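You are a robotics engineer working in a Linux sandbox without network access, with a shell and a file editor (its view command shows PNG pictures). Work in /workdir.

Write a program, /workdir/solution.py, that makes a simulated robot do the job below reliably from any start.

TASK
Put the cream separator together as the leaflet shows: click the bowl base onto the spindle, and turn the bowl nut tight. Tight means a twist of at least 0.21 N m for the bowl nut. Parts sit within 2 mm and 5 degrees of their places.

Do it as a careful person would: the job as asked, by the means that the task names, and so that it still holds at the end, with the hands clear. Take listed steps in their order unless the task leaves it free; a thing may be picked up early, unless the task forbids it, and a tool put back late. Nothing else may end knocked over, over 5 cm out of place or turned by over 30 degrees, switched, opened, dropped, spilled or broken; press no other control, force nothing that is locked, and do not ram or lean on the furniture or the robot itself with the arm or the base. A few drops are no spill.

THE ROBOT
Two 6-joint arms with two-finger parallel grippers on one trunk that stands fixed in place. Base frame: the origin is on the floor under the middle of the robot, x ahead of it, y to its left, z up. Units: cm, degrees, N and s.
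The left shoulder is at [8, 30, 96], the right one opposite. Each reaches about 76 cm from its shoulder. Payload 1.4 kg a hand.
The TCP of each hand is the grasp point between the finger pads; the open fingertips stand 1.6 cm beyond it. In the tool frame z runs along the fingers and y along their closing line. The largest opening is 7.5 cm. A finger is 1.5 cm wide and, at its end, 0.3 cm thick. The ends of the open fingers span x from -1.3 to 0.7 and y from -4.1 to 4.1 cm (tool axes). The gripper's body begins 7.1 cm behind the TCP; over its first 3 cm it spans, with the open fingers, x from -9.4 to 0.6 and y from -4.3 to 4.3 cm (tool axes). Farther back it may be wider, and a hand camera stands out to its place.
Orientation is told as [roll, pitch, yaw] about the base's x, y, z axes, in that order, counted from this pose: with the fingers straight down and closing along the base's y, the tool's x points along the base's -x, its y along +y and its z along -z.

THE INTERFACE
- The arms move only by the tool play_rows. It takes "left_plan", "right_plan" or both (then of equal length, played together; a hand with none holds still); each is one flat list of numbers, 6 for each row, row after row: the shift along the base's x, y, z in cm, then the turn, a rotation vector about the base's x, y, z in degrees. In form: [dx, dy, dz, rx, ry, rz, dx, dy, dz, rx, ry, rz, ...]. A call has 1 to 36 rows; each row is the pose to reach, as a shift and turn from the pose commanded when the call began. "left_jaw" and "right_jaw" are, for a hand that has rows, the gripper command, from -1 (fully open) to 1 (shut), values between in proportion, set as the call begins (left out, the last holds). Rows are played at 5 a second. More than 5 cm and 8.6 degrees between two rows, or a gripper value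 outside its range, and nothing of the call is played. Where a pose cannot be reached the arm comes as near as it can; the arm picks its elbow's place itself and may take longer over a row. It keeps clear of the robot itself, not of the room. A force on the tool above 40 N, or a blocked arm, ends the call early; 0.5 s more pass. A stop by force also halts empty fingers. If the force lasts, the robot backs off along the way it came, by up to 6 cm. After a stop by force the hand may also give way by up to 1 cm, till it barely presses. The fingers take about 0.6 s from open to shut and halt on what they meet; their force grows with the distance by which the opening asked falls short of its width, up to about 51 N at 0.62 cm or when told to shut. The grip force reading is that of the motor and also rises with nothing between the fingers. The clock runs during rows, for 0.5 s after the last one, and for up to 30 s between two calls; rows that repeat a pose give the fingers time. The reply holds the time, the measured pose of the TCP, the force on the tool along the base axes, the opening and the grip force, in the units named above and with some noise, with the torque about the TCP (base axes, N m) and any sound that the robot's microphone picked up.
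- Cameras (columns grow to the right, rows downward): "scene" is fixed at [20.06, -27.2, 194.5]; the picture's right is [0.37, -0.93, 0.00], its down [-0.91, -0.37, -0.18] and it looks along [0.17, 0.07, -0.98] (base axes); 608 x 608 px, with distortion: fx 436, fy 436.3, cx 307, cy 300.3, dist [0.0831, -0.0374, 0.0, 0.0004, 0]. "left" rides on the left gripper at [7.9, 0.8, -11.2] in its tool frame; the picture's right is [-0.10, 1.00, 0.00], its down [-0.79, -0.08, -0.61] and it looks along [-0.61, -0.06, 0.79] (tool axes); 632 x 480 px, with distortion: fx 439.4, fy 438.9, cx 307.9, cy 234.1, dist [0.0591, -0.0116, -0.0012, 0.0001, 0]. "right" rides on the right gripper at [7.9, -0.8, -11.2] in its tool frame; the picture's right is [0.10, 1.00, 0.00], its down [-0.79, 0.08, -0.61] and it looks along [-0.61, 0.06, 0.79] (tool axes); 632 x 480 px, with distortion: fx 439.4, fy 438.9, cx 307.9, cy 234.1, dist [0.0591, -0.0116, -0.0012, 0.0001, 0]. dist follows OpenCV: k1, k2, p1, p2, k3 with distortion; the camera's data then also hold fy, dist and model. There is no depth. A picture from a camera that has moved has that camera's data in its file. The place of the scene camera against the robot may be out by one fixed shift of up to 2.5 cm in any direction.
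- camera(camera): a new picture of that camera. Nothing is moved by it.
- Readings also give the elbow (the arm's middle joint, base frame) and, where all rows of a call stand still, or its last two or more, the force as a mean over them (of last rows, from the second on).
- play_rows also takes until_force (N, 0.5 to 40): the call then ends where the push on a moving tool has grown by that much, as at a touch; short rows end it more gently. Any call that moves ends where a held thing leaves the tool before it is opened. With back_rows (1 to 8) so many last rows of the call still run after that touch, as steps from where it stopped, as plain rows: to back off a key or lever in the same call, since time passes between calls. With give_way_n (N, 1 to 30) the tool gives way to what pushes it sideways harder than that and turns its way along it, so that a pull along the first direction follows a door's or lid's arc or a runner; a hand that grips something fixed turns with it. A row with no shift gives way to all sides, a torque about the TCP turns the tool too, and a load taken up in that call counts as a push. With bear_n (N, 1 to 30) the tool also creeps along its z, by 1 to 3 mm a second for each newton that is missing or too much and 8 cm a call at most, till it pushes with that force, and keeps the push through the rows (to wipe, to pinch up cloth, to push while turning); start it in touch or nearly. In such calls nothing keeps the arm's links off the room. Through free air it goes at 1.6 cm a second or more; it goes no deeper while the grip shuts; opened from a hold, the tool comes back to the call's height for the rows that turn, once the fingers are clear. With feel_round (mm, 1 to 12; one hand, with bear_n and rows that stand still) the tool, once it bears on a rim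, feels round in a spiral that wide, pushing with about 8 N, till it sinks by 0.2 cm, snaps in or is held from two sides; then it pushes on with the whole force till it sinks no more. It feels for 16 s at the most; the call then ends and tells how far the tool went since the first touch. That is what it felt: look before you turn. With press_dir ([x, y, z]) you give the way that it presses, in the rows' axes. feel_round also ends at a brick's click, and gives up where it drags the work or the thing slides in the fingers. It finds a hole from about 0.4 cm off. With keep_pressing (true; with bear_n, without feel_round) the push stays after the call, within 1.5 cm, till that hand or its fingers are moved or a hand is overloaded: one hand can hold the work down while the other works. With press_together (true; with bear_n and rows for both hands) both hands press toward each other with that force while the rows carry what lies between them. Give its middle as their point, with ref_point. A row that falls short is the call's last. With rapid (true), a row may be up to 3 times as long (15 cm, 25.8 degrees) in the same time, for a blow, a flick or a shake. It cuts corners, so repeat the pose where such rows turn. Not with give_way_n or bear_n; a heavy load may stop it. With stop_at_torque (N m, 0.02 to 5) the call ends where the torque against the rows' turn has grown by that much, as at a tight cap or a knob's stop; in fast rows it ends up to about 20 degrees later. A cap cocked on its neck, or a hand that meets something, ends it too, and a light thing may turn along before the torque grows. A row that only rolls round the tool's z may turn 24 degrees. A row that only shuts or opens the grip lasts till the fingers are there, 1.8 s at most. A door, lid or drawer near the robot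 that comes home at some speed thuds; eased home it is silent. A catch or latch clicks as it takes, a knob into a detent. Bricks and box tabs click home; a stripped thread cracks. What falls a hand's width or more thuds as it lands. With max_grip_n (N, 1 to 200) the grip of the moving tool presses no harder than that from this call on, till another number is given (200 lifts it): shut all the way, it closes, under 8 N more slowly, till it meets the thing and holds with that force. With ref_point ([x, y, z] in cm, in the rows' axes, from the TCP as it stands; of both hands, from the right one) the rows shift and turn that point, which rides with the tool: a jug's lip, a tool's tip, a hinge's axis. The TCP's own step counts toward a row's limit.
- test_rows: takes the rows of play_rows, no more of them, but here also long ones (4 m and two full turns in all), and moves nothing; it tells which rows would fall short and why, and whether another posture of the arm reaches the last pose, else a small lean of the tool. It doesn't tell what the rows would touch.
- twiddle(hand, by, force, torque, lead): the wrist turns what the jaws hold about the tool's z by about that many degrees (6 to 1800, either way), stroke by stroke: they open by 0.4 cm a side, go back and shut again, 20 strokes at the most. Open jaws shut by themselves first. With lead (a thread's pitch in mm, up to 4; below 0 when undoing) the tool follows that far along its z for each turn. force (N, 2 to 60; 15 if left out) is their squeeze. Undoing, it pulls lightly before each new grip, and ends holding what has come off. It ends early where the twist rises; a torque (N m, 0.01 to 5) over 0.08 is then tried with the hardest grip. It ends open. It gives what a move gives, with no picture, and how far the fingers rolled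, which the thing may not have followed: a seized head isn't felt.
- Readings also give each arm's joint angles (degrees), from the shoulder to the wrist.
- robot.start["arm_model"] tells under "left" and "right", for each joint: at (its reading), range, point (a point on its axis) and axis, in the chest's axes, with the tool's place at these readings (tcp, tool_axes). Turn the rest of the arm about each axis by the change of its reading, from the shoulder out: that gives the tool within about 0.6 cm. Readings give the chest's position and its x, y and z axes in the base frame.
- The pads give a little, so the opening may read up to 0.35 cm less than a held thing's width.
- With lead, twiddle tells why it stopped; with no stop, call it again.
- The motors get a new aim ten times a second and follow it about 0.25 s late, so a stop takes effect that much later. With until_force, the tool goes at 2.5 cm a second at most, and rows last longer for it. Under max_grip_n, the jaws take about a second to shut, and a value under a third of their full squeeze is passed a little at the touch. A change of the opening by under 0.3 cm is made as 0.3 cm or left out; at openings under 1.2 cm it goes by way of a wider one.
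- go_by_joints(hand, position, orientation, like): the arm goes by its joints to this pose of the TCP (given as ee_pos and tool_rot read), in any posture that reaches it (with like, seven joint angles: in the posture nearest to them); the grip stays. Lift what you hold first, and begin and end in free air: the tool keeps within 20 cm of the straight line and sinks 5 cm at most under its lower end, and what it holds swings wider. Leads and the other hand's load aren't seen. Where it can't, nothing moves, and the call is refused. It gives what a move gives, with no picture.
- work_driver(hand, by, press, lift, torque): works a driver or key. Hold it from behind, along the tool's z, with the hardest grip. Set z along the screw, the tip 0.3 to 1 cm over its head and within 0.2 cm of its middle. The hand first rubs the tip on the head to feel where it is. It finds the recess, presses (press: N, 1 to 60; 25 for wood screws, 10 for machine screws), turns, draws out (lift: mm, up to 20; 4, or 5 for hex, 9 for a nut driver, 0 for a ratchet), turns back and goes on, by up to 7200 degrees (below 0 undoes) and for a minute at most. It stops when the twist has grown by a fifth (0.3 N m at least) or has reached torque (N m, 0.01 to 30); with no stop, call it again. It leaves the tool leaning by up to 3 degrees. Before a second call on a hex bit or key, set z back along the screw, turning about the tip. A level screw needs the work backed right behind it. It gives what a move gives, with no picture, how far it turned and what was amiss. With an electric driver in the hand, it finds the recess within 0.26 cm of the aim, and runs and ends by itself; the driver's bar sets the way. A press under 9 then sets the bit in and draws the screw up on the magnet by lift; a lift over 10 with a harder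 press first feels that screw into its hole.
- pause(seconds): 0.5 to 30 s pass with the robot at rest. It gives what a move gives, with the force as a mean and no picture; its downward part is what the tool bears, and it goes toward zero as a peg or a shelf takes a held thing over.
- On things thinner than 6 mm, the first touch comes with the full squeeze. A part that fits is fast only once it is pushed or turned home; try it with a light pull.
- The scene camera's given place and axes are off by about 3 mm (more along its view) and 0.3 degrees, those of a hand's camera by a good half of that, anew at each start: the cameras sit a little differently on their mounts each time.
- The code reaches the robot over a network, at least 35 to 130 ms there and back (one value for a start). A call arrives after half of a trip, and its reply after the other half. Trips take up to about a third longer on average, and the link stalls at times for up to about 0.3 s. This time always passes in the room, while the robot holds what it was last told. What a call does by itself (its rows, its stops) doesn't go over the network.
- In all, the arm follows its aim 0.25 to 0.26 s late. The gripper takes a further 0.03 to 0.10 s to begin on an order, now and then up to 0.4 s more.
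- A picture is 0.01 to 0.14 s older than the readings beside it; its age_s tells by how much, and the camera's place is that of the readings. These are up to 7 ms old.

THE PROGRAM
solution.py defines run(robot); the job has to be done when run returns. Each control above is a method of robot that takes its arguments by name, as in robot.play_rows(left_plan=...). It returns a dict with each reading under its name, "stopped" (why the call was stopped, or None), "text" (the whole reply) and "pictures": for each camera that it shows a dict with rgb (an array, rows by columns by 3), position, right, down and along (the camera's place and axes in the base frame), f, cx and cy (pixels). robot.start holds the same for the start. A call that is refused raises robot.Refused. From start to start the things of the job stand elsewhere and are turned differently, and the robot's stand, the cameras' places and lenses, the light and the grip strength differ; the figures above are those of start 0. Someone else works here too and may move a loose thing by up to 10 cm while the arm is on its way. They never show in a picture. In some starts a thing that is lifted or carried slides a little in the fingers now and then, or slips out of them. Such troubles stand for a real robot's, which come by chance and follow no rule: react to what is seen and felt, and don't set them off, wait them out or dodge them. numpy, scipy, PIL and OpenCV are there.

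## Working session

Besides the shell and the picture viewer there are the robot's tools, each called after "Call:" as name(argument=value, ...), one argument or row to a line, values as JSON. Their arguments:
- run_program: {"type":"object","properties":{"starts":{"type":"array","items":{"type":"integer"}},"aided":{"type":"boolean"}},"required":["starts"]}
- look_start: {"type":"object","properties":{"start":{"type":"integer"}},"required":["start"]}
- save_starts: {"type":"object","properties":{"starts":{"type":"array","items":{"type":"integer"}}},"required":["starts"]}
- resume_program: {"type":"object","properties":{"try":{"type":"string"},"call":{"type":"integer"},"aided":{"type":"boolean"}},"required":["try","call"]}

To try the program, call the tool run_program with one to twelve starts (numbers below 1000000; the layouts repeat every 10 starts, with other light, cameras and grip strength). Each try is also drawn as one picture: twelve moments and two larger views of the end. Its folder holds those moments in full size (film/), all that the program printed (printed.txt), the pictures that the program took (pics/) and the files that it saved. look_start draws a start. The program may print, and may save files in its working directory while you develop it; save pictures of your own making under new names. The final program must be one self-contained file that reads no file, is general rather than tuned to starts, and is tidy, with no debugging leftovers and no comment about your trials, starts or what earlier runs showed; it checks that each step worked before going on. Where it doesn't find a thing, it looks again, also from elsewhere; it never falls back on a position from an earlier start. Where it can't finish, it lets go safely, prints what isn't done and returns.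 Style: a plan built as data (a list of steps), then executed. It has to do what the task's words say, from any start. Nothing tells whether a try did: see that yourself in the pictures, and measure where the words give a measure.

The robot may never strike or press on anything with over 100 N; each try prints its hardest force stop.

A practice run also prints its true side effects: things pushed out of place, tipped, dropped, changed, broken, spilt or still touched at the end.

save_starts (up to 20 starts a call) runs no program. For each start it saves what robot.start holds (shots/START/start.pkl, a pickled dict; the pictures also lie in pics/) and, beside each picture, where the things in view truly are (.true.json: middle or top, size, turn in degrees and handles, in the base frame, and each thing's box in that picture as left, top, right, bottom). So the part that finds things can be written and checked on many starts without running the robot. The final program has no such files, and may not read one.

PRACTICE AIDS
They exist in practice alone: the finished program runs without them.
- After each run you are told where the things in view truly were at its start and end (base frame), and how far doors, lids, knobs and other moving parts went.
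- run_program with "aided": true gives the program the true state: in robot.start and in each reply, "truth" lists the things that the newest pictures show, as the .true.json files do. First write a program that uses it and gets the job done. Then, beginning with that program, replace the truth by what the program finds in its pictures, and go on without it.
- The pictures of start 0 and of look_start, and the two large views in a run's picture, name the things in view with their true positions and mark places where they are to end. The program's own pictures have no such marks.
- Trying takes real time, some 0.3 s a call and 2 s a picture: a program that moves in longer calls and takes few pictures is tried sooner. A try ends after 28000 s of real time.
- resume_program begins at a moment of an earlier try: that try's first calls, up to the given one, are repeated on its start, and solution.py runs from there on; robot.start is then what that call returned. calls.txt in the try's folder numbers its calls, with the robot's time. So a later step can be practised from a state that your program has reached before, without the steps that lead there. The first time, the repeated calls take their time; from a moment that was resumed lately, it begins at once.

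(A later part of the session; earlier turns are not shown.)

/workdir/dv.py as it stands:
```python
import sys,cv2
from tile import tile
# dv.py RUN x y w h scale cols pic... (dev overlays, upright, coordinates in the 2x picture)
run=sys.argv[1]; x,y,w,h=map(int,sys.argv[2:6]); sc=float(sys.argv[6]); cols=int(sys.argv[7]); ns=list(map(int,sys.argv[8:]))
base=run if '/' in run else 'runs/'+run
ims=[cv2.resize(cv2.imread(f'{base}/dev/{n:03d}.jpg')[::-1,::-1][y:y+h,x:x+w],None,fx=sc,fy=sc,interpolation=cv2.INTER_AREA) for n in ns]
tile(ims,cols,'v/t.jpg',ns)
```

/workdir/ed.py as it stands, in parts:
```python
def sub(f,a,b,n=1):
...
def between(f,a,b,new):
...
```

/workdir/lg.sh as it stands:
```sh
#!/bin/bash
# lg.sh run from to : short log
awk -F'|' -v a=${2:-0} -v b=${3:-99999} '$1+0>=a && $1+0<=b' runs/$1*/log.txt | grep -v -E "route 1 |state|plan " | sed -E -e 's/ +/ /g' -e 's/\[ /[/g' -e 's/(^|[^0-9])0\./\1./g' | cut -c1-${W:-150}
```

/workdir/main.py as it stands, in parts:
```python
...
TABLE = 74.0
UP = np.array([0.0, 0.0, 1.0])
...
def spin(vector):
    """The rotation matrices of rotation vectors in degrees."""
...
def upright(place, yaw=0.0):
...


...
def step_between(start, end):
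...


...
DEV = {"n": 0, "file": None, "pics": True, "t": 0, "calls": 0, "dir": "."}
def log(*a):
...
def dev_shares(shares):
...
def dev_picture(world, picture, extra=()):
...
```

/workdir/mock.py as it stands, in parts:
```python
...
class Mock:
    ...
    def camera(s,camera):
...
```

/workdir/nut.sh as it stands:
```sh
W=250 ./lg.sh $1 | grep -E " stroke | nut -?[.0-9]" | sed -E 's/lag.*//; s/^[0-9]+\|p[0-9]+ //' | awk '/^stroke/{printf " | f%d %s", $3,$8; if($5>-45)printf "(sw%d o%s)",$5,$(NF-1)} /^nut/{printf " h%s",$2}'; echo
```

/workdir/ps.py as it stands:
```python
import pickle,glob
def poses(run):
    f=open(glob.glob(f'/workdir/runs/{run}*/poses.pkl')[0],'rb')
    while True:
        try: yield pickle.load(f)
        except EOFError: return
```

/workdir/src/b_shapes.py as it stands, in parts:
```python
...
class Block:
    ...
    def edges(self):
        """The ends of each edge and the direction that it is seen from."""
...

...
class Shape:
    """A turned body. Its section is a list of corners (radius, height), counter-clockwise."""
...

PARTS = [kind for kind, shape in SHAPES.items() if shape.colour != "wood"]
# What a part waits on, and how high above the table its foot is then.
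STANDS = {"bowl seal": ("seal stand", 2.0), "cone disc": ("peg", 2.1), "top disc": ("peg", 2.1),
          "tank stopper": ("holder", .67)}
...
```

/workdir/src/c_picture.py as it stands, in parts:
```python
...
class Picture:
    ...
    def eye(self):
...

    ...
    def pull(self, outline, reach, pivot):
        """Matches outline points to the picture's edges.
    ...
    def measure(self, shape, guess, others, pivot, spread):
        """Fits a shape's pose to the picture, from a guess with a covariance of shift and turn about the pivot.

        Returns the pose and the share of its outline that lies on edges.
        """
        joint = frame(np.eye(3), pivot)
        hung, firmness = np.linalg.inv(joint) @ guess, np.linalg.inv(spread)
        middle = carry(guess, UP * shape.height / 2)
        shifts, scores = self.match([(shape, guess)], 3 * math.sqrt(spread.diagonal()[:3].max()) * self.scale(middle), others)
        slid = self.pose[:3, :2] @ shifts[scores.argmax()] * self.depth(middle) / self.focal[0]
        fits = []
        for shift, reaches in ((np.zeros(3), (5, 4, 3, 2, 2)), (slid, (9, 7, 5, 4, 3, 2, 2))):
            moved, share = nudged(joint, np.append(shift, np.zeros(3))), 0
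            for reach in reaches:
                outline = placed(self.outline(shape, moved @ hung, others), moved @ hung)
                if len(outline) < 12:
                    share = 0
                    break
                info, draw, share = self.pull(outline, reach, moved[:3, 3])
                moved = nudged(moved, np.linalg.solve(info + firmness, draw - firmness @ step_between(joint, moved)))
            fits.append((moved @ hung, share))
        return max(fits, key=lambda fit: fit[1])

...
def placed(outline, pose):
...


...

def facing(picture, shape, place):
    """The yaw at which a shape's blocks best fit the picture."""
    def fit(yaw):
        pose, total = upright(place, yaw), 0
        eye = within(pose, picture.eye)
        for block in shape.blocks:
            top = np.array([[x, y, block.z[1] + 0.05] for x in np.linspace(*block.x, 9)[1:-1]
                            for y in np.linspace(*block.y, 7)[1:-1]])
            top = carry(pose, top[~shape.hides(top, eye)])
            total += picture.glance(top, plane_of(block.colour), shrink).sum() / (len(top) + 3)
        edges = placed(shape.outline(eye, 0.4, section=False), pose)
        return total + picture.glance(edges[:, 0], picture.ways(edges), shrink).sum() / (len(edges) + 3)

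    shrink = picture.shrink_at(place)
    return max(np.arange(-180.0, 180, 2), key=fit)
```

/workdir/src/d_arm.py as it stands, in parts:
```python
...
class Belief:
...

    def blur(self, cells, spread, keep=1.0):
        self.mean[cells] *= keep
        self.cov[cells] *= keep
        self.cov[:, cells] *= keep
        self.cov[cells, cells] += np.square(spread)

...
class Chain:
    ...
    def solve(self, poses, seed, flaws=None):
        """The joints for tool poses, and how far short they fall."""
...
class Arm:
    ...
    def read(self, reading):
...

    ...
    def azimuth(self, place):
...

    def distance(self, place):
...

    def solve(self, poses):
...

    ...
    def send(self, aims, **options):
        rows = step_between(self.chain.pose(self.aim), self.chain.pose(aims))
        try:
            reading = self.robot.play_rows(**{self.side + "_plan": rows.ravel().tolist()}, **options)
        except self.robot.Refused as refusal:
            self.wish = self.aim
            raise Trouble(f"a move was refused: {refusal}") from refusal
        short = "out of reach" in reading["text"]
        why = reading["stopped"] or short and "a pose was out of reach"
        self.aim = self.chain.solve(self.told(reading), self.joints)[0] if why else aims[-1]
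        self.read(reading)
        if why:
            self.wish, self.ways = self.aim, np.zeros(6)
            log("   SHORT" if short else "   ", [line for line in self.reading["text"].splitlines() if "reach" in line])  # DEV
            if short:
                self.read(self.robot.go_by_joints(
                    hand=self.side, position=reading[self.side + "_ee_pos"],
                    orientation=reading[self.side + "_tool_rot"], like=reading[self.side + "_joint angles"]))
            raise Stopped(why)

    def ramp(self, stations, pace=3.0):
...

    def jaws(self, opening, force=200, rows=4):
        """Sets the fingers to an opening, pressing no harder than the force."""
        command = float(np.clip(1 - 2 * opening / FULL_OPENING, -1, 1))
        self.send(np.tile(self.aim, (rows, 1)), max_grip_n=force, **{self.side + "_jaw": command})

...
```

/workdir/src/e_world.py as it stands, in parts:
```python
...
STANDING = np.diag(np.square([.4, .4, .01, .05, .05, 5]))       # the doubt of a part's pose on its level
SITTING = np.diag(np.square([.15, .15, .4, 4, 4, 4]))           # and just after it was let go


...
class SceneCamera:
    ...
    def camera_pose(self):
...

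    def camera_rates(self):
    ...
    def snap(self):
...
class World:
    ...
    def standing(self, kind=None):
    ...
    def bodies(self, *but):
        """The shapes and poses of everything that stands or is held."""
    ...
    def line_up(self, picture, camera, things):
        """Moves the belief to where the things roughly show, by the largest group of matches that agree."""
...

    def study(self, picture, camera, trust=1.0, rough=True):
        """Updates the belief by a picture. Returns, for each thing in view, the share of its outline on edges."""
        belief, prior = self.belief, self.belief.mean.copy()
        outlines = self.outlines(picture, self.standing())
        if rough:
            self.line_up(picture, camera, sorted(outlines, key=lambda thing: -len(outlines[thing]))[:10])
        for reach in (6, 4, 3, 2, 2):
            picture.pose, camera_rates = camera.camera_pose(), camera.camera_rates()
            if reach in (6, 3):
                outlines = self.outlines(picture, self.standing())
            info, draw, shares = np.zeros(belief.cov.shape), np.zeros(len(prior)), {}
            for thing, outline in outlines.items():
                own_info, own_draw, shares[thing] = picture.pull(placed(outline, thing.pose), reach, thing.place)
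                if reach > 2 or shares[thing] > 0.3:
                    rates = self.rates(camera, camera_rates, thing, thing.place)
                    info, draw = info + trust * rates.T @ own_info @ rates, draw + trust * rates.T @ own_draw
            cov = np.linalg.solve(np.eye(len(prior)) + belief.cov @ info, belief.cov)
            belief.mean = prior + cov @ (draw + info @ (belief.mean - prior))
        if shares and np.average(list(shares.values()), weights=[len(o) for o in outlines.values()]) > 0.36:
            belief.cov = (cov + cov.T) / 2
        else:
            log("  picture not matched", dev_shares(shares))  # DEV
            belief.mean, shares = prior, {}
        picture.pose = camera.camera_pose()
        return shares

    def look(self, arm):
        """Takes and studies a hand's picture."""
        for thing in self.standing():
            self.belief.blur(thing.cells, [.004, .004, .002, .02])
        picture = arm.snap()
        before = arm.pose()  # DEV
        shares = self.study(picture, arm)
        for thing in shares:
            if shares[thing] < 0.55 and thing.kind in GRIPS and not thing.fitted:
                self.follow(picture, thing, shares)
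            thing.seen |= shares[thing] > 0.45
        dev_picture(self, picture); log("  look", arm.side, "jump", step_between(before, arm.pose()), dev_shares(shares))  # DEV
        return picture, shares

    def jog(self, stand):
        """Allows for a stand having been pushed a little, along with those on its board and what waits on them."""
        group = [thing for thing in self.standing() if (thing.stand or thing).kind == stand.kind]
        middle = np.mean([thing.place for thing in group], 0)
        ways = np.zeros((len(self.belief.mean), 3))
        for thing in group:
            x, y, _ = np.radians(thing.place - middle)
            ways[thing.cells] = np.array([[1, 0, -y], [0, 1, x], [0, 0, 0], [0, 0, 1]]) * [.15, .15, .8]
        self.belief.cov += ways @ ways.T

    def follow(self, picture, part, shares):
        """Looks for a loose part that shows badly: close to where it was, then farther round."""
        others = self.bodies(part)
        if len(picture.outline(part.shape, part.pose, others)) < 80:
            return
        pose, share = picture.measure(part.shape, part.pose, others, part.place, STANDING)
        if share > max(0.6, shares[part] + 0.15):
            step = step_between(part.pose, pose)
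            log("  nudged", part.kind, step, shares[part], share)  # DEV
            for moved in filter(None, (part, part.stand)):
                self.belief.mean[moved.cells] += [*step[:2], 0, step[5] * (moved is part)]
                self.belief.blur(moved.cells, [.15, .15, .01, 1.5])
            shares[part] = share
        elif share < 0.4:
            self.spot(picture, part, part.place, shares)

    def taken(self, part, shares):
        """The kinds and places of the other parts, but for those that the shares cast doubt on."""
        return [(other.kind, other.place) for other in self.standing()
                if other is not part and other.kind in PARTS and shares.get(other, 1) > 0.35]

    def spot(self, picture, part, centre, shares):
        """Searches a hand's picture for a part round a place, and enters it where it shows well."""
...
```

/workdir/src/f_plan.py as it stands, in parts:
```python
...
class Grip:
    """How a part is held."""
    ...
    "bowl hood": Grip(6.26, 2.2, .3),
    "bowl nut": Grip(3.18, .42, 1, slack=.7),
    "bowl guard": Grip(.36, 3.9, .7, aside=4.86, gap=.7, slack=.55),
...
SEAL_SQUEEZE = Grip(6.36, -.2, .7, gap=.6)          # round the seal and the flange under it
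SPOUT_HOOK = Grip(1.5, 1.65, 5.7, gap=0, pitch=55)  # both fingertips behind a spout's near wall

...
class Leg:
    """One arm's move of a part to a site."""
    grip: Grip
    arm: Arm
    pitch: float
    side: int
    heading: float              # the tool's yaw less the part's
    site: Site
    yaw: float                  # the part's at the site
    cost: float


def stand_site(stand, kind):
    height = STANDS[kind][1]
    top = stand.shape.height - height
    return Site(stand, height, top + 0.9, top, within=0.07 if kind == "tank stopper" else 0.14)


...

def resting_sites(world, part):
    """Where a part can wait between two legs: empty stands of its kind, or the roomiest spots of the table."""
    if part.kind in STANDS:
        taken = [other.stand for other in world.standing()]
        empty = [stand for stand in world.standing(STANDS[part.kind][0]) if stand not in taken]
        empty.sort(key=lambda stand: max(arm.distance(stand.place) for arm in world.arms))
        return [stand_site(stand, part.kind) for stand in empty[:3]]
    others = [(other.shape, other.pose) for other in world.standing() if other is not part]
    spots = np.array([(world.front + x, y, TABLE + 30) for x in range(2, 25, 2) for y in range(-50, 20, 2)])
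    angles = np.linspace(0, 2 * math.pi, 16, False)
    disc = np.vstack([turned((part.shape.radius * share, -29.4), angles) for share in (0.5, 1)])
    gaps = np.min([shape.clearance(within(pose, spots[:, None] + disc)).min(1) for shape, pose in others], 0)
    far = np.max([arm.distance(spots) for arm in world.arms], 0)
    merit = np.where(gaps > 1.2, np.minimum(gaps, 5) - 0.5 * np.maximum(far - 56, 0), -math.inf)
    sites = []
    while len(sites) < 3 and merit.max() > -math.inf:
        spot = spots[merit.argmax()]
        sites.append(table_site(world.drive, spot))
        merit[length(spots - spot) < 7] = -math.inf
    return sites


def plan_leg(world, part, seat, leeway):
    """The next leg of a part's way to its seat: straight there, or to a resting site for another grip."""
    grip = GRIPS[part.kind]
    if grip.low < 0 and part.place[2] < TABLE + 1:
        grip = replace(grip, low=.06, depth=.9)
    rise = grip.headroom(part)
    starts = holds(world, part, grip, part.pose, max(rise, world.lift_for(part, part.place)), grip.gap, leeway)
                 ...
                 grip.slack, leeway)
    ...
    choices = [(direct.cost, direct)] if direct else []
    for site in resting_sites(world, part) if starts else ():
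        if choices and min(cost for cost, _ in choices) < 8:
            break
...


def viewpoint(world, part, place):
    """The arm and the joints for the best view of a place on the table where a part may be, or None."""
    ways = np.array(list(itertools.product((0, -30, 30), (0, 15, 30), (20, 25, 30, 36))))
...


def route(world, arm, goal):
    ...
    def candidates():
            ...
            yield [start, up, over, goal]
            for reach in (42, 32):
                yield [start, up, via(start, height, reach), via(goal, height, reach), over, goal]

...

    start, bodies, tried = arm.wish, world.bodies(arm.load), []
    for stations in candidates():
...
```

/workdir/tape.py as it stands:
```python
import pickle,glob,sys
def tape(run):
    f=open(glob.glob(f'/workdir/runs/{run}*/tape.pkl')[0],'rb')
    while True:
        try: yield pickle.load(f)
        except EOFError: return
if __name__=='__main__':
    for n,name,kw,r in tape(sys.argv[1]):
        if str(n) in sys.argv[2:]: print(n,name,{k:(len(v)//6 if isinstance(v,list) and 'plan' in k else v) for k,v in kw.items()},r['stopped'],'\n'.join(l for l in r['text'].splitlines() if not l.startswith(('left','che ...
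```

```bash
cd /workdir; python3 dv.py 023_start59 0 100 1264 860 .42 3 153 154 155 157 161 169;  W=170 ./lg.sh 023_start59 635 641
```

```text
635|p157 look right jump [-.02 . .01 . .01 .01] crea67
635|p157 aim 1 .17
636|p157 trim [.09 -.03 .38] err [.03 .51 -.51 .48 .05 .14]
637|p157 trim [-.05 .04 .28] err [-.04 .78 -1.14 .65 . .13]
638|p157 trim [-.05 -.04 -.05] err [.04 .02 -.1 -.04 .05 .13]
640|p157 FIND cream spout [71.64 -24.75 74. ] True
```

View /workdir/v/t.jpg

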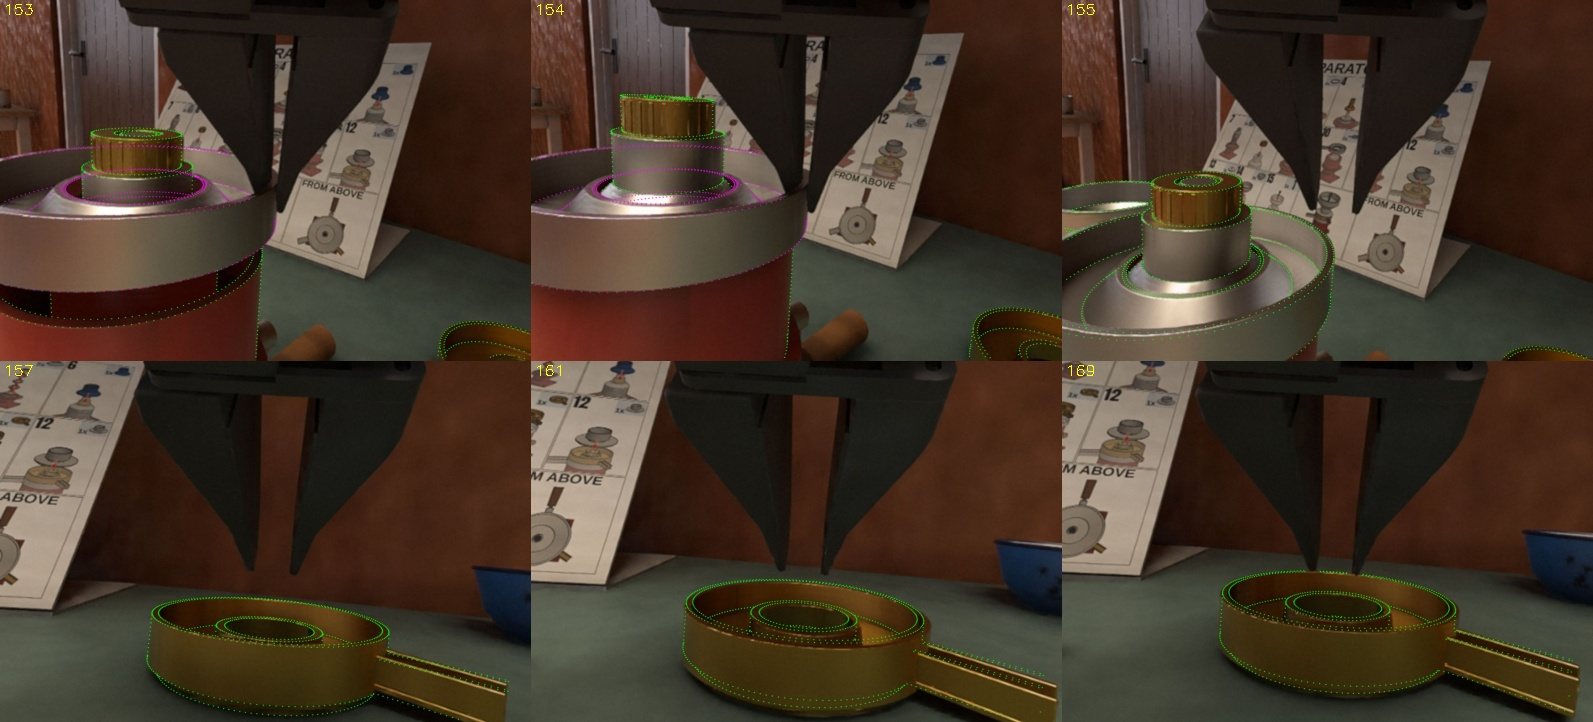

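```bash
cd /workdir; for s in 53 55 57 59; do sh nut.sh 023_start$s | cut -c1-900; done; python3 dv.py 023_start59 0 100 1264 860 .42 3 143 144 145 147 149 150
```

```text
 | f8 .1 | f8 .1 | f8 .06 h.76 | f8 .03 | f8 .07 | f8 .06 h.64 | f8 .03 | f8 .08 | f8 .05 h.52 | f8 .04 | f8 .04 | f8 .07 h.39 | f8 .1 | f8 .08 | f8 -.02 h.28 | f8 -.01 | f8 .02 | f8 .08 h.13 | f8 .1 h.09 | f8 .07 h.05 | f8 .09 h.02 | f8 .12 h.03 | f10 .09 h.02 | f12 .19 h-.0 | f15 .19 h.01 | f19 .17 h.03 | f24 .21 h.01 | f24 .13 h.02 | f30 .29 h.01 | f38 .4 h.01
 | f8 .08 | f8 .07 | f8 .07 h.79 | f8 .09 | f8 .11 | f8 .05 h.68 | f8 .09 | f8 .06 | f8 .05 h.56 | f8 .06 | f8 .09 | f8 .07 h.44 | f8 .08 | f8 .08 | f8 .1 h.31 | f8 .08 | f8 .05 | f8 .11 h.19 | f8 .05 h.15 | f8 .07 h.11 | f8 .05 h.07 | f8 .03 h.06 | f10 .15 h.03 | f10 .07 h.03 | f12 -.01 h.04 | f15 .01(sw-19 o1.71) h-.08 | f15 -.05 h-.0 | f19 .12 h-.0 | f24 .35 h.01 | f30 .24 h.01 | f38 .11 h.02 | f40 .14 h.02 | f40 -.0(sw-16 o.0) h-.1 | f40 .15 h.02 | f40 .17 h.0 | f40 .02(sw-13 o.0) h-.07 | f40 .16 h.01 | f40 .18 h.02 | f40 -.03(sw-10 o.0) h.01 | f40 .26 h.01 | f40 .01(sw-28 o.0) h.02 | f40 .07 h.02 | f40 .08 h.02 | f40 .29 h.01 | f40 .12 h.02 | f40 .24 h.02 | f40 -.02(sw-23 o.0) h-.08 | f40 .26 h.01 | f40 .01(sw-18 o.0) h.01 | f40 .18 h.01 | f40 .36 h-.0 | f40 .24 h-.01 | f40 .35 h.01 | f40 .09 h-.01 | f40 .3 h.0 | f40 .13 h-.0 | f40 .2 h.01 | f40 .15 h-.0 | f40 .05 h.01 | f40 .04 h.0
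 | f8 .04 | f8 .0 | f8 .04 h.78 | f8 .07 | f8 .05 | f8 .06 h.67 | f8 .06 | f8 .09 | f8 .05 h.56 | f8 .07 | f8 .06 | f8 .03 h.42 | f8 .09 | f8 .02 | f8 .08 h.3 | f8 .02 | f8 .07 | f8 .07 h.17 | f8 .06 h.14 | f8 .04 h.1 | f8 .06 h.07 | f8 .05 h.04 | f8 .1 h.05 | f10 -.0 h.05 | f12 .11 h.03 | f15 .01 h.03 | f19 .13 h.04 | f24 .13 h.04 | f30 .09 h.04 | f38 .17 h.03 | f40 .12 h.03 | f40 .03 h.03 | f40 .23 h.02 | f40 .14 h.06 | f40 .21 h.04 | f40 .21 h.04 | f40 .24 h.03 | f40 .2 h.04 | f40 .15 h.05 | f40 .24 h.03 | f40 .2 h.03 | f40 .24 h.03 | f40 .21 h.03 | f40 .25 h.02 | f40 .05 h.05 | f40 .09 h.04 | f40 .12 h.04 | f40 .25 h.03 | f40 .38 h.03 | f40 .48 h.02
 | f8 .09 | f8 .09 | f8 .1 h.76 | f8 .11 | f8 .09 | f8 .08 h.64 | f8 .09 | f8 .1 | f8 .08 h.51 | f8 .04 | f8 .05 | f8 -.01 h.41 | f8 .07 | f8 .1 | f8 .03 h.27 | f8 .05 | f8 .04 | f8 .09 h.14 | f8 .09 h.11 | f8 .1 h.08 | f8 .12 h.03 | f8 .11 h.02 | f10 .04 h.05 | f12 .09 h.03 | f12 .03 h.03 | f15 -.05(sw-25 o1.2) h.03 | f19 .24 h.02 | f24 .24 h.03 | f30 .36 h.03 | f38 .49 h.02
```

View /workdir/v/t.jpg

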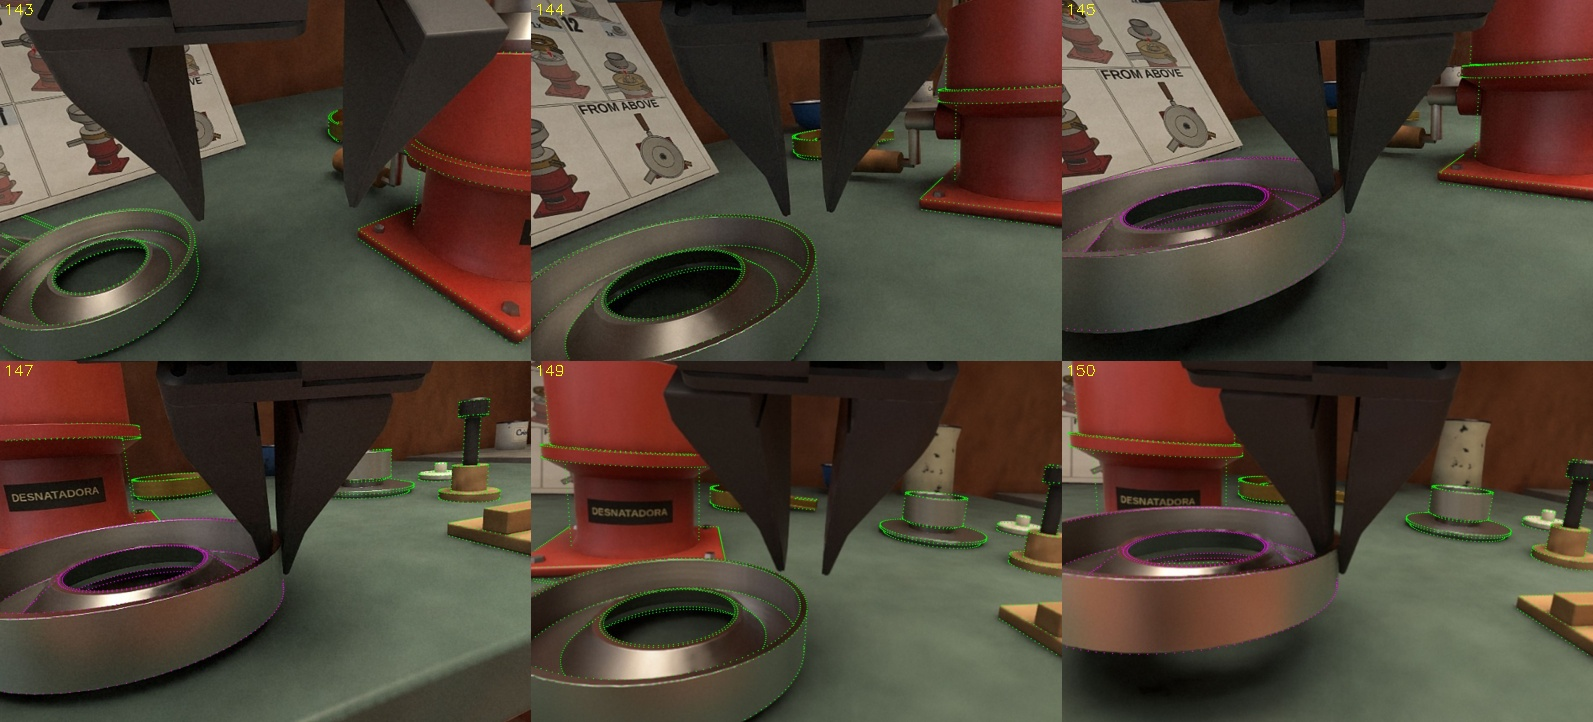

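```bash
cd /workdir; for s in 53 55 56 57; do echo $s; W=170 ./lg.sh 023_start$s 500 | awk '/LEG/{k=$3" "$4" "$5" "$6" "$7} k~/guard|chamber|float|tank|stopper/ && /p[0-9]+ left/{print k, $0}' ; done; python3 - <<'E'
from ps import poses
from main import *
for s in (55,56,57):
    P=list(poses(f'023_start{s}'))
    last=None
    for t in P:
        d={k:p[:3,3] for k,p,f in t[4] if f or k=='drive unit'}
        if 'milk tank' in d:
            print(s,t[0],t[1],{k[-7:]:(v-d['drive unit']).round(2).tolist() for k,v in d.items() if k in ('bowl base','bowl guard','skim spout','cream spout','float chamber','milk float','milk tank')}); break
E
```

```text
53
bowl guard right 40 1 573|p142 left [.04 -.03 .05] .99 [.02 -.03 .06 -.01 .12 .01]
float chamber right 40 0 665|p167 left [.04 .01 .01] .71 [.02 -.04 .07 -.03 -.31 .02]
milk float right 35 0 687|p173 left [.05 .02 .07] .8 [.07 -.03 .13 .52 -.65 .03]
55
bowl guard right 40 1 790|p183 left [-.02 .06 .02] .96 [-.02 .06 .02 -.16 .1 . ]
float chamber right 40 0 890|p209 left [.07 -.01 .02] .69 [.07 -.02 .15 -.08 .34 .01]
milk float right 35 0 919|p216 left [.08 -.07 .08] .89 [.1 -.1 .1 .69 -.68 .02]
milk tank right 40 1 979|p228 left [.05 .03 .05] .79 [-. .06 .1 -.08 .52 -.04]
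56
bowl guard right 40 -1 672|p168 left [.03 -. .03] .97 [-.01 -.02 .04 -.03 .2 .01]
float chamber right 40 0 914|p229 left [.03 .03 .04] .63 [.02 .03 .03 .51 -.54 .01]
milk float right 35 0 935|p235 left [.08 -.03 .1 ] .75 [.09 -.11 .19 .54 -.86 .1 ]
milk tank right 40 1 1020|p258 left [-.01 .01 -.01] .83 [-.01 .01 .01 -.07 .35 -. ]
57
bowl guard right 40 1 682|p160 left [-.05 .06 -.05] .97 [.03 -.07 .06 . .18 -.02]
float chamber right 40 0 787|p189 left [.05 -. .06] .8 [.05 -.01 .06 -.04 -.1 .03]
milk float right 35 0 811|p196 left [.09 .03 .13] .81 [.04 .02 .19 .43 -.67 . ]
milk tank right 40 1 857|p207 left [.04 -.03 .02] .82 [.03 -.04 .05 .07 .41 . ]
55 979 228 {'l guard': [-0.05, 0.06, 7.83], 'lk tank': [0.17, 0.08, 20.6], 'm spout': [-0.04, 0.02, 12.77], 'chamber': [0.12, 0.05, 16.69], 'wl base': [-0.04, 0.01, 8.23], 'k float': [0.2, -0.02, 18.67]}
56 1020 258 {'wl base': [0.01, 0.02, 8.24], 'k float': [0.24, 0.07, 18.69], 'm spout': [0.04, 0.01, 12.77], 'l guard': [0.0, 0.0, 7.84], 'lk tank': [0.15, 0.1, 20.53], 'chamber': [0.16, 0.1, 16.69]}
57 857 207 {'l guard': [0.03, 0.07, 7.77], 'wl base': [0.01, -0.01, 8.23], 'k float': [0.26, 0.13, 18.72], 'm spout': [0.06, 0.03, 12.73], 'lk tank': [0.22, 0.07, 20.56], 'chamber': [0.18, 0.1, 16.72]}
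```

```bash
cd /workdir; python3 - <<'E'
from tape import tape
import numpy as np, collections
prev=None; out=collections.defaultdict(list)
for n,name,kw,r in tape('023_start53'):
    if name=='play_rows':
        side='left' if 'left_plan' in kw else 'right'
        rows=len(kw[side+'_plan'])//6
        if prev and side+'_jaw' in kw:
            out[(rows,kw.get('max_grip_n'))].append('%.1fs %.1f>%.1f f%.0f'%(r['time_s']-prev['time_s'],prev[side+'_gripper_width'],r[side+'_gripper_width'],r[side+'_gripper_force']))
        if 'stop_at_torque' in kw: out['stroke'].append('%d:%.1fs'%(rows,r['time_s']-prev['time_s']))
    if 'time_s' in r: prev=r
for k,v in out.items(): print(k,v[:7])
E
cat mock.py | head -80; cat ed.py
```

```text
(4, 200) ['2.9s 7.5>3.4 f0', '2.5s 1.5>2.5 f0', '2.8s 2.5>1.7 f0', '2.2s 0.3>1.0 f0', '1.8s 1.0>7.5 f0', '1.4s 6.4>7.5 f0', '1.7s 7.5>7.5 f0']
(9, 6) ['3.8s 3.4>1.6 f6', '3.0s 1.7>0.3 f7', '3.2s 7.5>6.4 f6', '3.4s 7.5>6.4 f10', '3.8s 4.2>2.3 f6', '3.8s 6.8>4.9 f10', '3.6s 6.8>4.9 f10']
(2, 200) ['1.0s 1.6>1.5 f50', '1.0s 2.3>2.2 f47', '1.0s 3.0>3.0 f47', '1.0s 6.3>6.2 f46', '1.5s 3.1>3.0 f46', '1.0s 0.4>0.3 f50', '1.0s 0.4>0.3 f50']
(2, 15) ['1.0s 0.3>0.3 f14', '1.0s 4.9>4.9 f10', '1.0s 4.9>4.9 f10', '1.0s 5.0>4.9 f13', '1.0s 4.9>4.8 f14', '1.0s 5.0>4.9 f14', '1.0s 4.8>4.8 f9']
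stroke ['14:3.8s', '20:4.7s', '20:4.7s', '20:4.6s', '20:4.6s', '20:4.6s', '20:4.6s']
(6, 8) ['2.8s 4.6>3.1 f6', '2.7s 4.6>3.1 f9', '3.0s 4.6>3.1 f10', '2.9s 4.5>3.1 f8', '2.8s 4.6>3.1 f10', '2.8s 4.6>3.1 f10', '2.8s 4.5>3.1 f9']
(6, 10.0) ['2.8s 4.5>3.1 f14']
(6, 12.5) ['2.8s 4.6>3.1 f14']
(6, 15.625) ['2.8s 4.5>3.1 f12']
(6, 19.53125) ['2.8s 4.6>3.0 f19']
(6, 24.4140625) ['2.8s 4.5>3.1 f24', '2.4s 4.6>3.1 f23']
(6, 30.517578125) ['2.4s 4.6>3.1 f28']
(6, 38.14697265625) ['2.4s 4.6>3.0 f35']
(2, 25) ['1.0s 1.3>1.3 f22']
import pickle,time,sys,copy,os
import main
from main import *
main.LAG[:]=0; main.PLAY[:]=0
DEV['pics']=False; main.dev_picture=lambda *a:None; main.dev_state=lambda *a,**k:None
class Refused(Exception): pass
class Mock:
    Refused=Refused
    def __init__(s,st,scene):
        s.start=st; s.scene=scene; s.r=dict(st); s.t=0; s.job=None
        s.ch={h:Chain(st,h) for h in HANDS}; s.q={h:s.ch[h].home for h in HANDS}
        s.cmd={h:frame(Rotation.from_euler("xyz",st[h+"_tool_rot"],degrees=True).as_matrix()@FINGERS_DOWN,st[h+"_ee_pos"]) for h in HANDS}
    def play_rows(s,**k):
        DEV['calls']+=1
        h='left' if 'left_plan' in k else 'right'; rows=np.array(k[h+'_plan']).reshape(-1,6)
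        assert len(rows)<=36
        P=nudged(s.cmd[h],rows); d=step_between(np.concatenate([s.cmd[h][None],P[:-1]]),P)
        if length(d[:,:3]).max()>5 or length(d[:,3:]).max()>8.6: raise Refused('row %s'%d.round(1))
        s.cmd[h]=P[-1]; s.t+=len(rows)/5+.7
        r=s.r=dict(s.r); r['text']='heard: snap'; r['stopped']=None
        r[h+'_ee_pos']=P[-1][:3,3].tolist(); r[h+'_tool_rot']=Rotation.from_matrix(P[-1][:3,:3]@FINGERS_DOWN).as_euler('xyz',degrees=True).tolist()
        if h+'_jaw' in k: r[h+'_gripper_width']=max((1-k[h+'_jaw'])/2*7.5, GRIPS[DEV['kind']].width if k[h+'_jaw']==1 else 0)
        if 'stop_at_torque' in k:
            nut=s.job.world.standing('bowl nut')
            if nut:
                s.job.world.belief.mean[nut[0].cells[2]]=max(nut[0].place[2]-.3,90.7); r[h+'_torque']=[0,0,.4*(nut[0].place[2]<90.75)]
        return r
    def camera(s,camera):
        DEV['calls']+=1; s.t+=1
        return {'pictures':{camera:s.scene if camera=='scene' else s.start['pictures'][camera]}}
def study(self,picture,camera,trust=1,rough=True): return {t:.8 for t in self.outlines(picture,self.standing())}
World.study=study; Arm.find_fingers=lambda *a:None
Picture.measure=lambda self,shape,guess,*a:(guess,.8)
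def spot(self,picture,part,centre,shares): part.standing=True; shares[part]=.8
World.spot=spot
_let=Job.let_go
def let_go(self,leg):
    part=leg.arm.load; _let(self,leg)
    if part.kind=='cone disc': self.world.belief.mean[part.cells[2]]=leg.site.place[2]
    if part.kind=='bowl seal': self.world.belief.mean[part.cells[2]]=leg.site.place[2]+.6
Job.let_go=let_go
_ins=Job.inspect
def inspect(self,arm,part,site):
    _ins(self,arm,part,site)
    if part.kind=='bowl seal' and part.miss[2]>.3: part.miss[3]=8
Job.inspect=inspect
for s in map(int,sys.argv[1:]):
    os.makedirs(f'v/m{s}',exist_ok=True); DEV.update(dir=f'v/m{s}',file=None,calls=0)
    st,out=pickle.load(open(f'runs/010_start{s}/log.pkl','rb'))
    R=Mock(st,out[0][2]['pictures']['scene']); job=R.job=Job(R); t0=time.time()
    tr={x['name']:np.array(x['centre']) for x in out[0][2]['truth']}
    _so=share_out
    def so(wanted,hits):
        G=_so(wanted,hits); off=np.append(np.median([tr[k][:2]-pl[:2] for k,pl in G if k in tr and k not in('cone disc','skim spout','cream spout','drive unit')],0),0)
        job.world.belief.mean[job.world.scene.cells[:3]]=off; so.off=off
        return G
    main.share_out=so
    _en=World.enter
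    def study0(self,picture,camera,trust=1,rough=True):
        if not rough:
            for t in self.things: self.belief.mean[t.cells[:3]]+=so.off
        return study(self,picture,camera)
    World.study=study0
    job.survey()
    for step in PLAN:
        DEV['kind']=step.kind
        try: job.fit(step)
        except Trouble as e: print(s,'FAILED',step.kind,e)
    job.park(*job.world.arms)
    print(s,'cpu',round(time.time()-t0),'sim',round(R.t),'calls',DEV['calls'],flush=True)
def sub(f,a,b,n=1):
    s=open('/workdir/src/'+f).read(); assert a in s,(f,a); open('/workdir/src/'+f,'w').write(s.replace(a,b) if n==0 else s.replace(a,b,n))
def between(f,a,b,new):
    s=open('/workdir/src/'+f).read(); i=s.index(a); j=s.index(b,i) if b else len(s); open('/workdir/src/'+f,'w').write(s[:i]+new+s[j:])
```

```bash
cd /workdir; cp -r src src_bak3; python3 - <<'E'
from ed import *
# ---- pictures
sub('c_picture.py','''        Returns the pose and the share of its outline that lies on edges.
        """
''','''        Returns the pose and the share of its outline that lies on edges; what the fit hides counts as missed.
        """
        expected = 0.9 * len(self.outline(shape, guess, others))
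''')
sub('c_picture.py','''            fits.append((moved @ hung, share))
''','''            fits.append((moved @ hung, share * min(1, len(outline) / max(expected, 1))))
''')
sub('c_picture.py','''def facing(picture, shape, place):
    """The yaw at which a shape's blocks best fit the picture."""''','''def facing(picture, shape, place, about=0, span=180):
    """The yaw, within a span to either side of another, at which a shape's blocks best fit the picture."""''')
sub('c_picture.py','max(np.arange(-180.0, 180, 2), key=fit)','max(about + np.arange(-span, span, 2.0), key=fit)')
sub('b_shapes.py','''PARTS = [kind''','''TRUNK = Shape("white", [(0, 0), (19, 0), (19, 30), (0, 30)])
PARTS = [kind''')
# ---- arm
sub('d_arm.py','''            if short:
                self.read(self.robot.go_by_joints(
                    hand=self.side, position=reading[self.side + "_ee_pos"],
                    orientation=reading[self.side + "_tool_rot"], like=reading[self.side + "_joint angles"]))
''','''            if short:
                with suppress(self.robot.Refused):
                    self.read(self.robot.go_by_joints(
                        hand=self.side, position=reading[self.side + "_ee_pos"],
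                        orientation=reading[self.side + "_tool_rot"], like=reading[self.side + "_joint angles"]))
''')
sub('d_arm.py','''    def jaws(self, opening, force=200, rows=4):''','''    def jaws(self, opening, force=200, rows=2):''')
sub('d_arm.py','''    def blur(self, cells''','''    def copy(self):
        return self.mean.copy(), self.cov.copy()

    def blur(self, cells''')
# ---- world
between('e_world.py','    def study(self','    def jog(self','''    def study(self, picture, camera, trust=1.0, rough=True):
        """Updates the belief by a picture.

        Returns, for each thing in view, the share of its outline on edges, and the share of all outlines.
        """
        belief, prior = self.belief, self.belief.mean.copy()
        picture.pose = camera.camera_pose()
        outlines = self.outlines(picture, self.standing())
        if rough:
            self.line_up(picture, camera, sorted(outlines, key=lambda thing: -len(outlines[thing]))[:10])
        for reach in (6, 4, 3, 2, 2):
            picture.pose, camera_rates = camera.camera_pose(), camera.camera_rates()
            if reach in (6, 3):
                outlines = self.outlines(picture, self.standing())
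            info, draw, shares = np.zeros(belief.cov.shape), np.zeros(len(prior)), {}
            for thing, outline in outlines.items():
                own_info, own_draw, shares[thing] = picture.pull(placed(outline, thing.pose), reach, thing.place)
                if reach > 2 or shares[thing] > 0.3:
                    rates = self.rates(camera, camera_rates, thing, thing.place)
                    info, draw = info + trust * rates.T @ own_info @ rates, draw + trust * rates.T @ own_draw
            cov = np.linalg.solve(np.eye(len(prior)) + belief.cov @ info, belief.cov)
            belief.mean = prior + cov @ (draw + info @ (belief.mean - prior))
        belief.cov = (cov + cov.T) / 2
        return shares, np.average(list(shares.values()), weights=[len(o) for o in outlines.values()]) if shares else 0

    def look(self, arm):
        """Takes and studies a hand's picture. Returns it with the shares of the things' outlines that it bears out."""
        belief = self.belief
        for thing in self.standing():
            belief.blur(thing.cells, [.004, .004, .002, .02])
        picture = arm.snap()
        before = arm.pose()  # DEV
        prior = belief.copy()
        shares, fit = self.study(picture, arm)
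        if fit < 0.55 and shares:
            first, (belief.mean, belief.cov) = belief.copy(), map(np.copy, prior)
            belief.blur(arm.cells[42:48], JOLT)
            other_shares, other_fit = self.study(picture, arm)
            log("  again", fit, other_fit)  # DEV
            if other_fit > fit + 0.08:
                shares, fit = other_shares, other_fit
            else:
                belief.mean, belief.cov = first
        if fit < 0.36:
            log("  picture not matched", dev_shares(shares))  # DEV
            (belief.mean, belief.cov), shares = prior, dict.fromkeys(shares, 0)
        picture.pose = arm.camera_pose()
        for thing in shares:
            if shares[thing] < 0.55 and thing.shape.radius and not thing.fitted and thing is not self.drive:
                self.follow(picture, thing, shares)
            thing.seen |= shares[thing] > 0.45
        dev_picture(self, picture); log("  look", arm.side, "jump", step_between(before, arm.pose()), dev_shares(shares))  # DEV
        return picture, shares

''')
between('e_world.py','    def follow(self','    def taken(self','''    def follow(self, picture, thing, shares):
        """Looks for a loose thing that shows badly: close to where it was, and for a part then farther round."""
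        others = self.bodies(thing)
        if len(picture.outline(thing.shape, thing.pose, others)) < 80:
            return
        pose, share = picture.measure(thing.shape, thing.pose, others, thing.place, STANDING)
        if share > max(0.55, shares[thing] + 0.15):
            step = step_between(thing.pose, pose)
            log("  nudged", thing.kind, step, shares[thing], share)  # DEV
            for moved in filter(None, (thing, thing.stand)):
                self.belief.mean[moved.cells] += [*step[:2], 0, step[5] * (moved is thing and thing.kind in PARTS)]
                self.belief.blur(moved.cells, [.15, .15, .01, 1.5])
            shares[thing] = share
        elif share < 0.4 and thing.kind in PARTS:
            self.spot(picture, thing, thing.place, shares)

''')
sub('e_world.py','''SITTING = np''','''JOLT = np.array([.2, .2, .2, .3, .3, .3])                       # of a tool whose joints' play has shifted
SITTING = np''')
s=open('/workdir/src/e_world.py').read()
j='JOLT = np.array([.2, .2, .2, .3, .3, .3])                       # of a tool whose joints\' play has shifted\n'
s=s.replace(j,'').replace('# and just after it was let go\n','# and just after it was let go\n'+j.replace('# of a tool','# and that of a tool'))
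open('/workdir/src/e_world.py','w').write(s)
# ---- plan
sub('f_plan.py','''    cost: float

''','''    cost: float

    def tool(self, height, out=0, left=0):
        """The tool's pose that has the part at a height above the site, and so far outward and to the left of it."""
        shift = spin(UP * self.arm.azimuth(self.site.place)) @ [out, left, height]
        return upright(self.site.place + shift, self.yaw) @ np.linalg.inv(self.arm.hold)

''')
sub('f_plan.py','''def resting_sites(world, part):
    """Where a part can wait between two legs: empty stands of its kind, or the roomiest spots of the table."""
    if part.kind in STANDS:
        taken = [other.stand for other in world.standing()]
        empty = [stand for stand in world.standing(STANDS[part.kind][0]) if stand not in taken]
        empty.sort(key=lambda stand: max(arm.distance(stand.place) for arm in world.arms))
        return [stand_site(stand, part.kind) for stand in empty[:3]]
''','''def empty_stands(world, part):
    """The sites on empty stands of a part's kind that both arms reach best."""
    taken = [other.stand for other in world.standing()]
    empty = [stand for stand in world.standing(STANDS[part.kind][0]) if stand not in taken] if part.kind in STANDS else []
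    empty.sort(key=lambda stand: max(arm.distance(stand.place) for arm in world.arms))
    return [stand_site(stand, part.kind) for stand in empty[:3]]


def empty_spots(world, part):
    """The roomiest sites on the table that both arms reach."""
''')
sub('f_plan.py','for site in resting_sites(world, part) if starts else ():','for site in (empty_stands(world, part) or empty_spots(world, part)) if starts else ():')
sub('f_plan.py','for the best view of a place on the table where a part may be, or None.','for the best view of a place where a part may be, or None.')
sub('f_plan.py','for reach in (42, 32):','for reach in (44, 35):')
sub('f_plan.py','start, bodies, tried = arm.wish, world.bodies(arm.load), []','start, bodies, tried = arm.wish, world.bodies(arm.load) + [(TRUNK, upright(UP * TABLE))], []')
sub('f_plan.py','Grip(1.5, 1.65, 5.7, gap=0, pitch=55)','Grip(1.5, 1.35, 5.4, gap=0, pitch=55)')
sub('f_plan.py','"bowl nut": Grip(3.18, .42, 1, slack=.7)','"bowl nut": Grip(3.18, .32, 1, slack=.7)')
E
grep -n "world.study\|self.study" src/*.py
```

```text
src/e_world.py:153:        shares, fit = self.study(picture, arm)
src/e_world.py:157:            other_shares, other_fit = self.study(picture, arm)
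src/g_job.py:99:        world.study(picture, world.scene, 0.1, rough=False)
```

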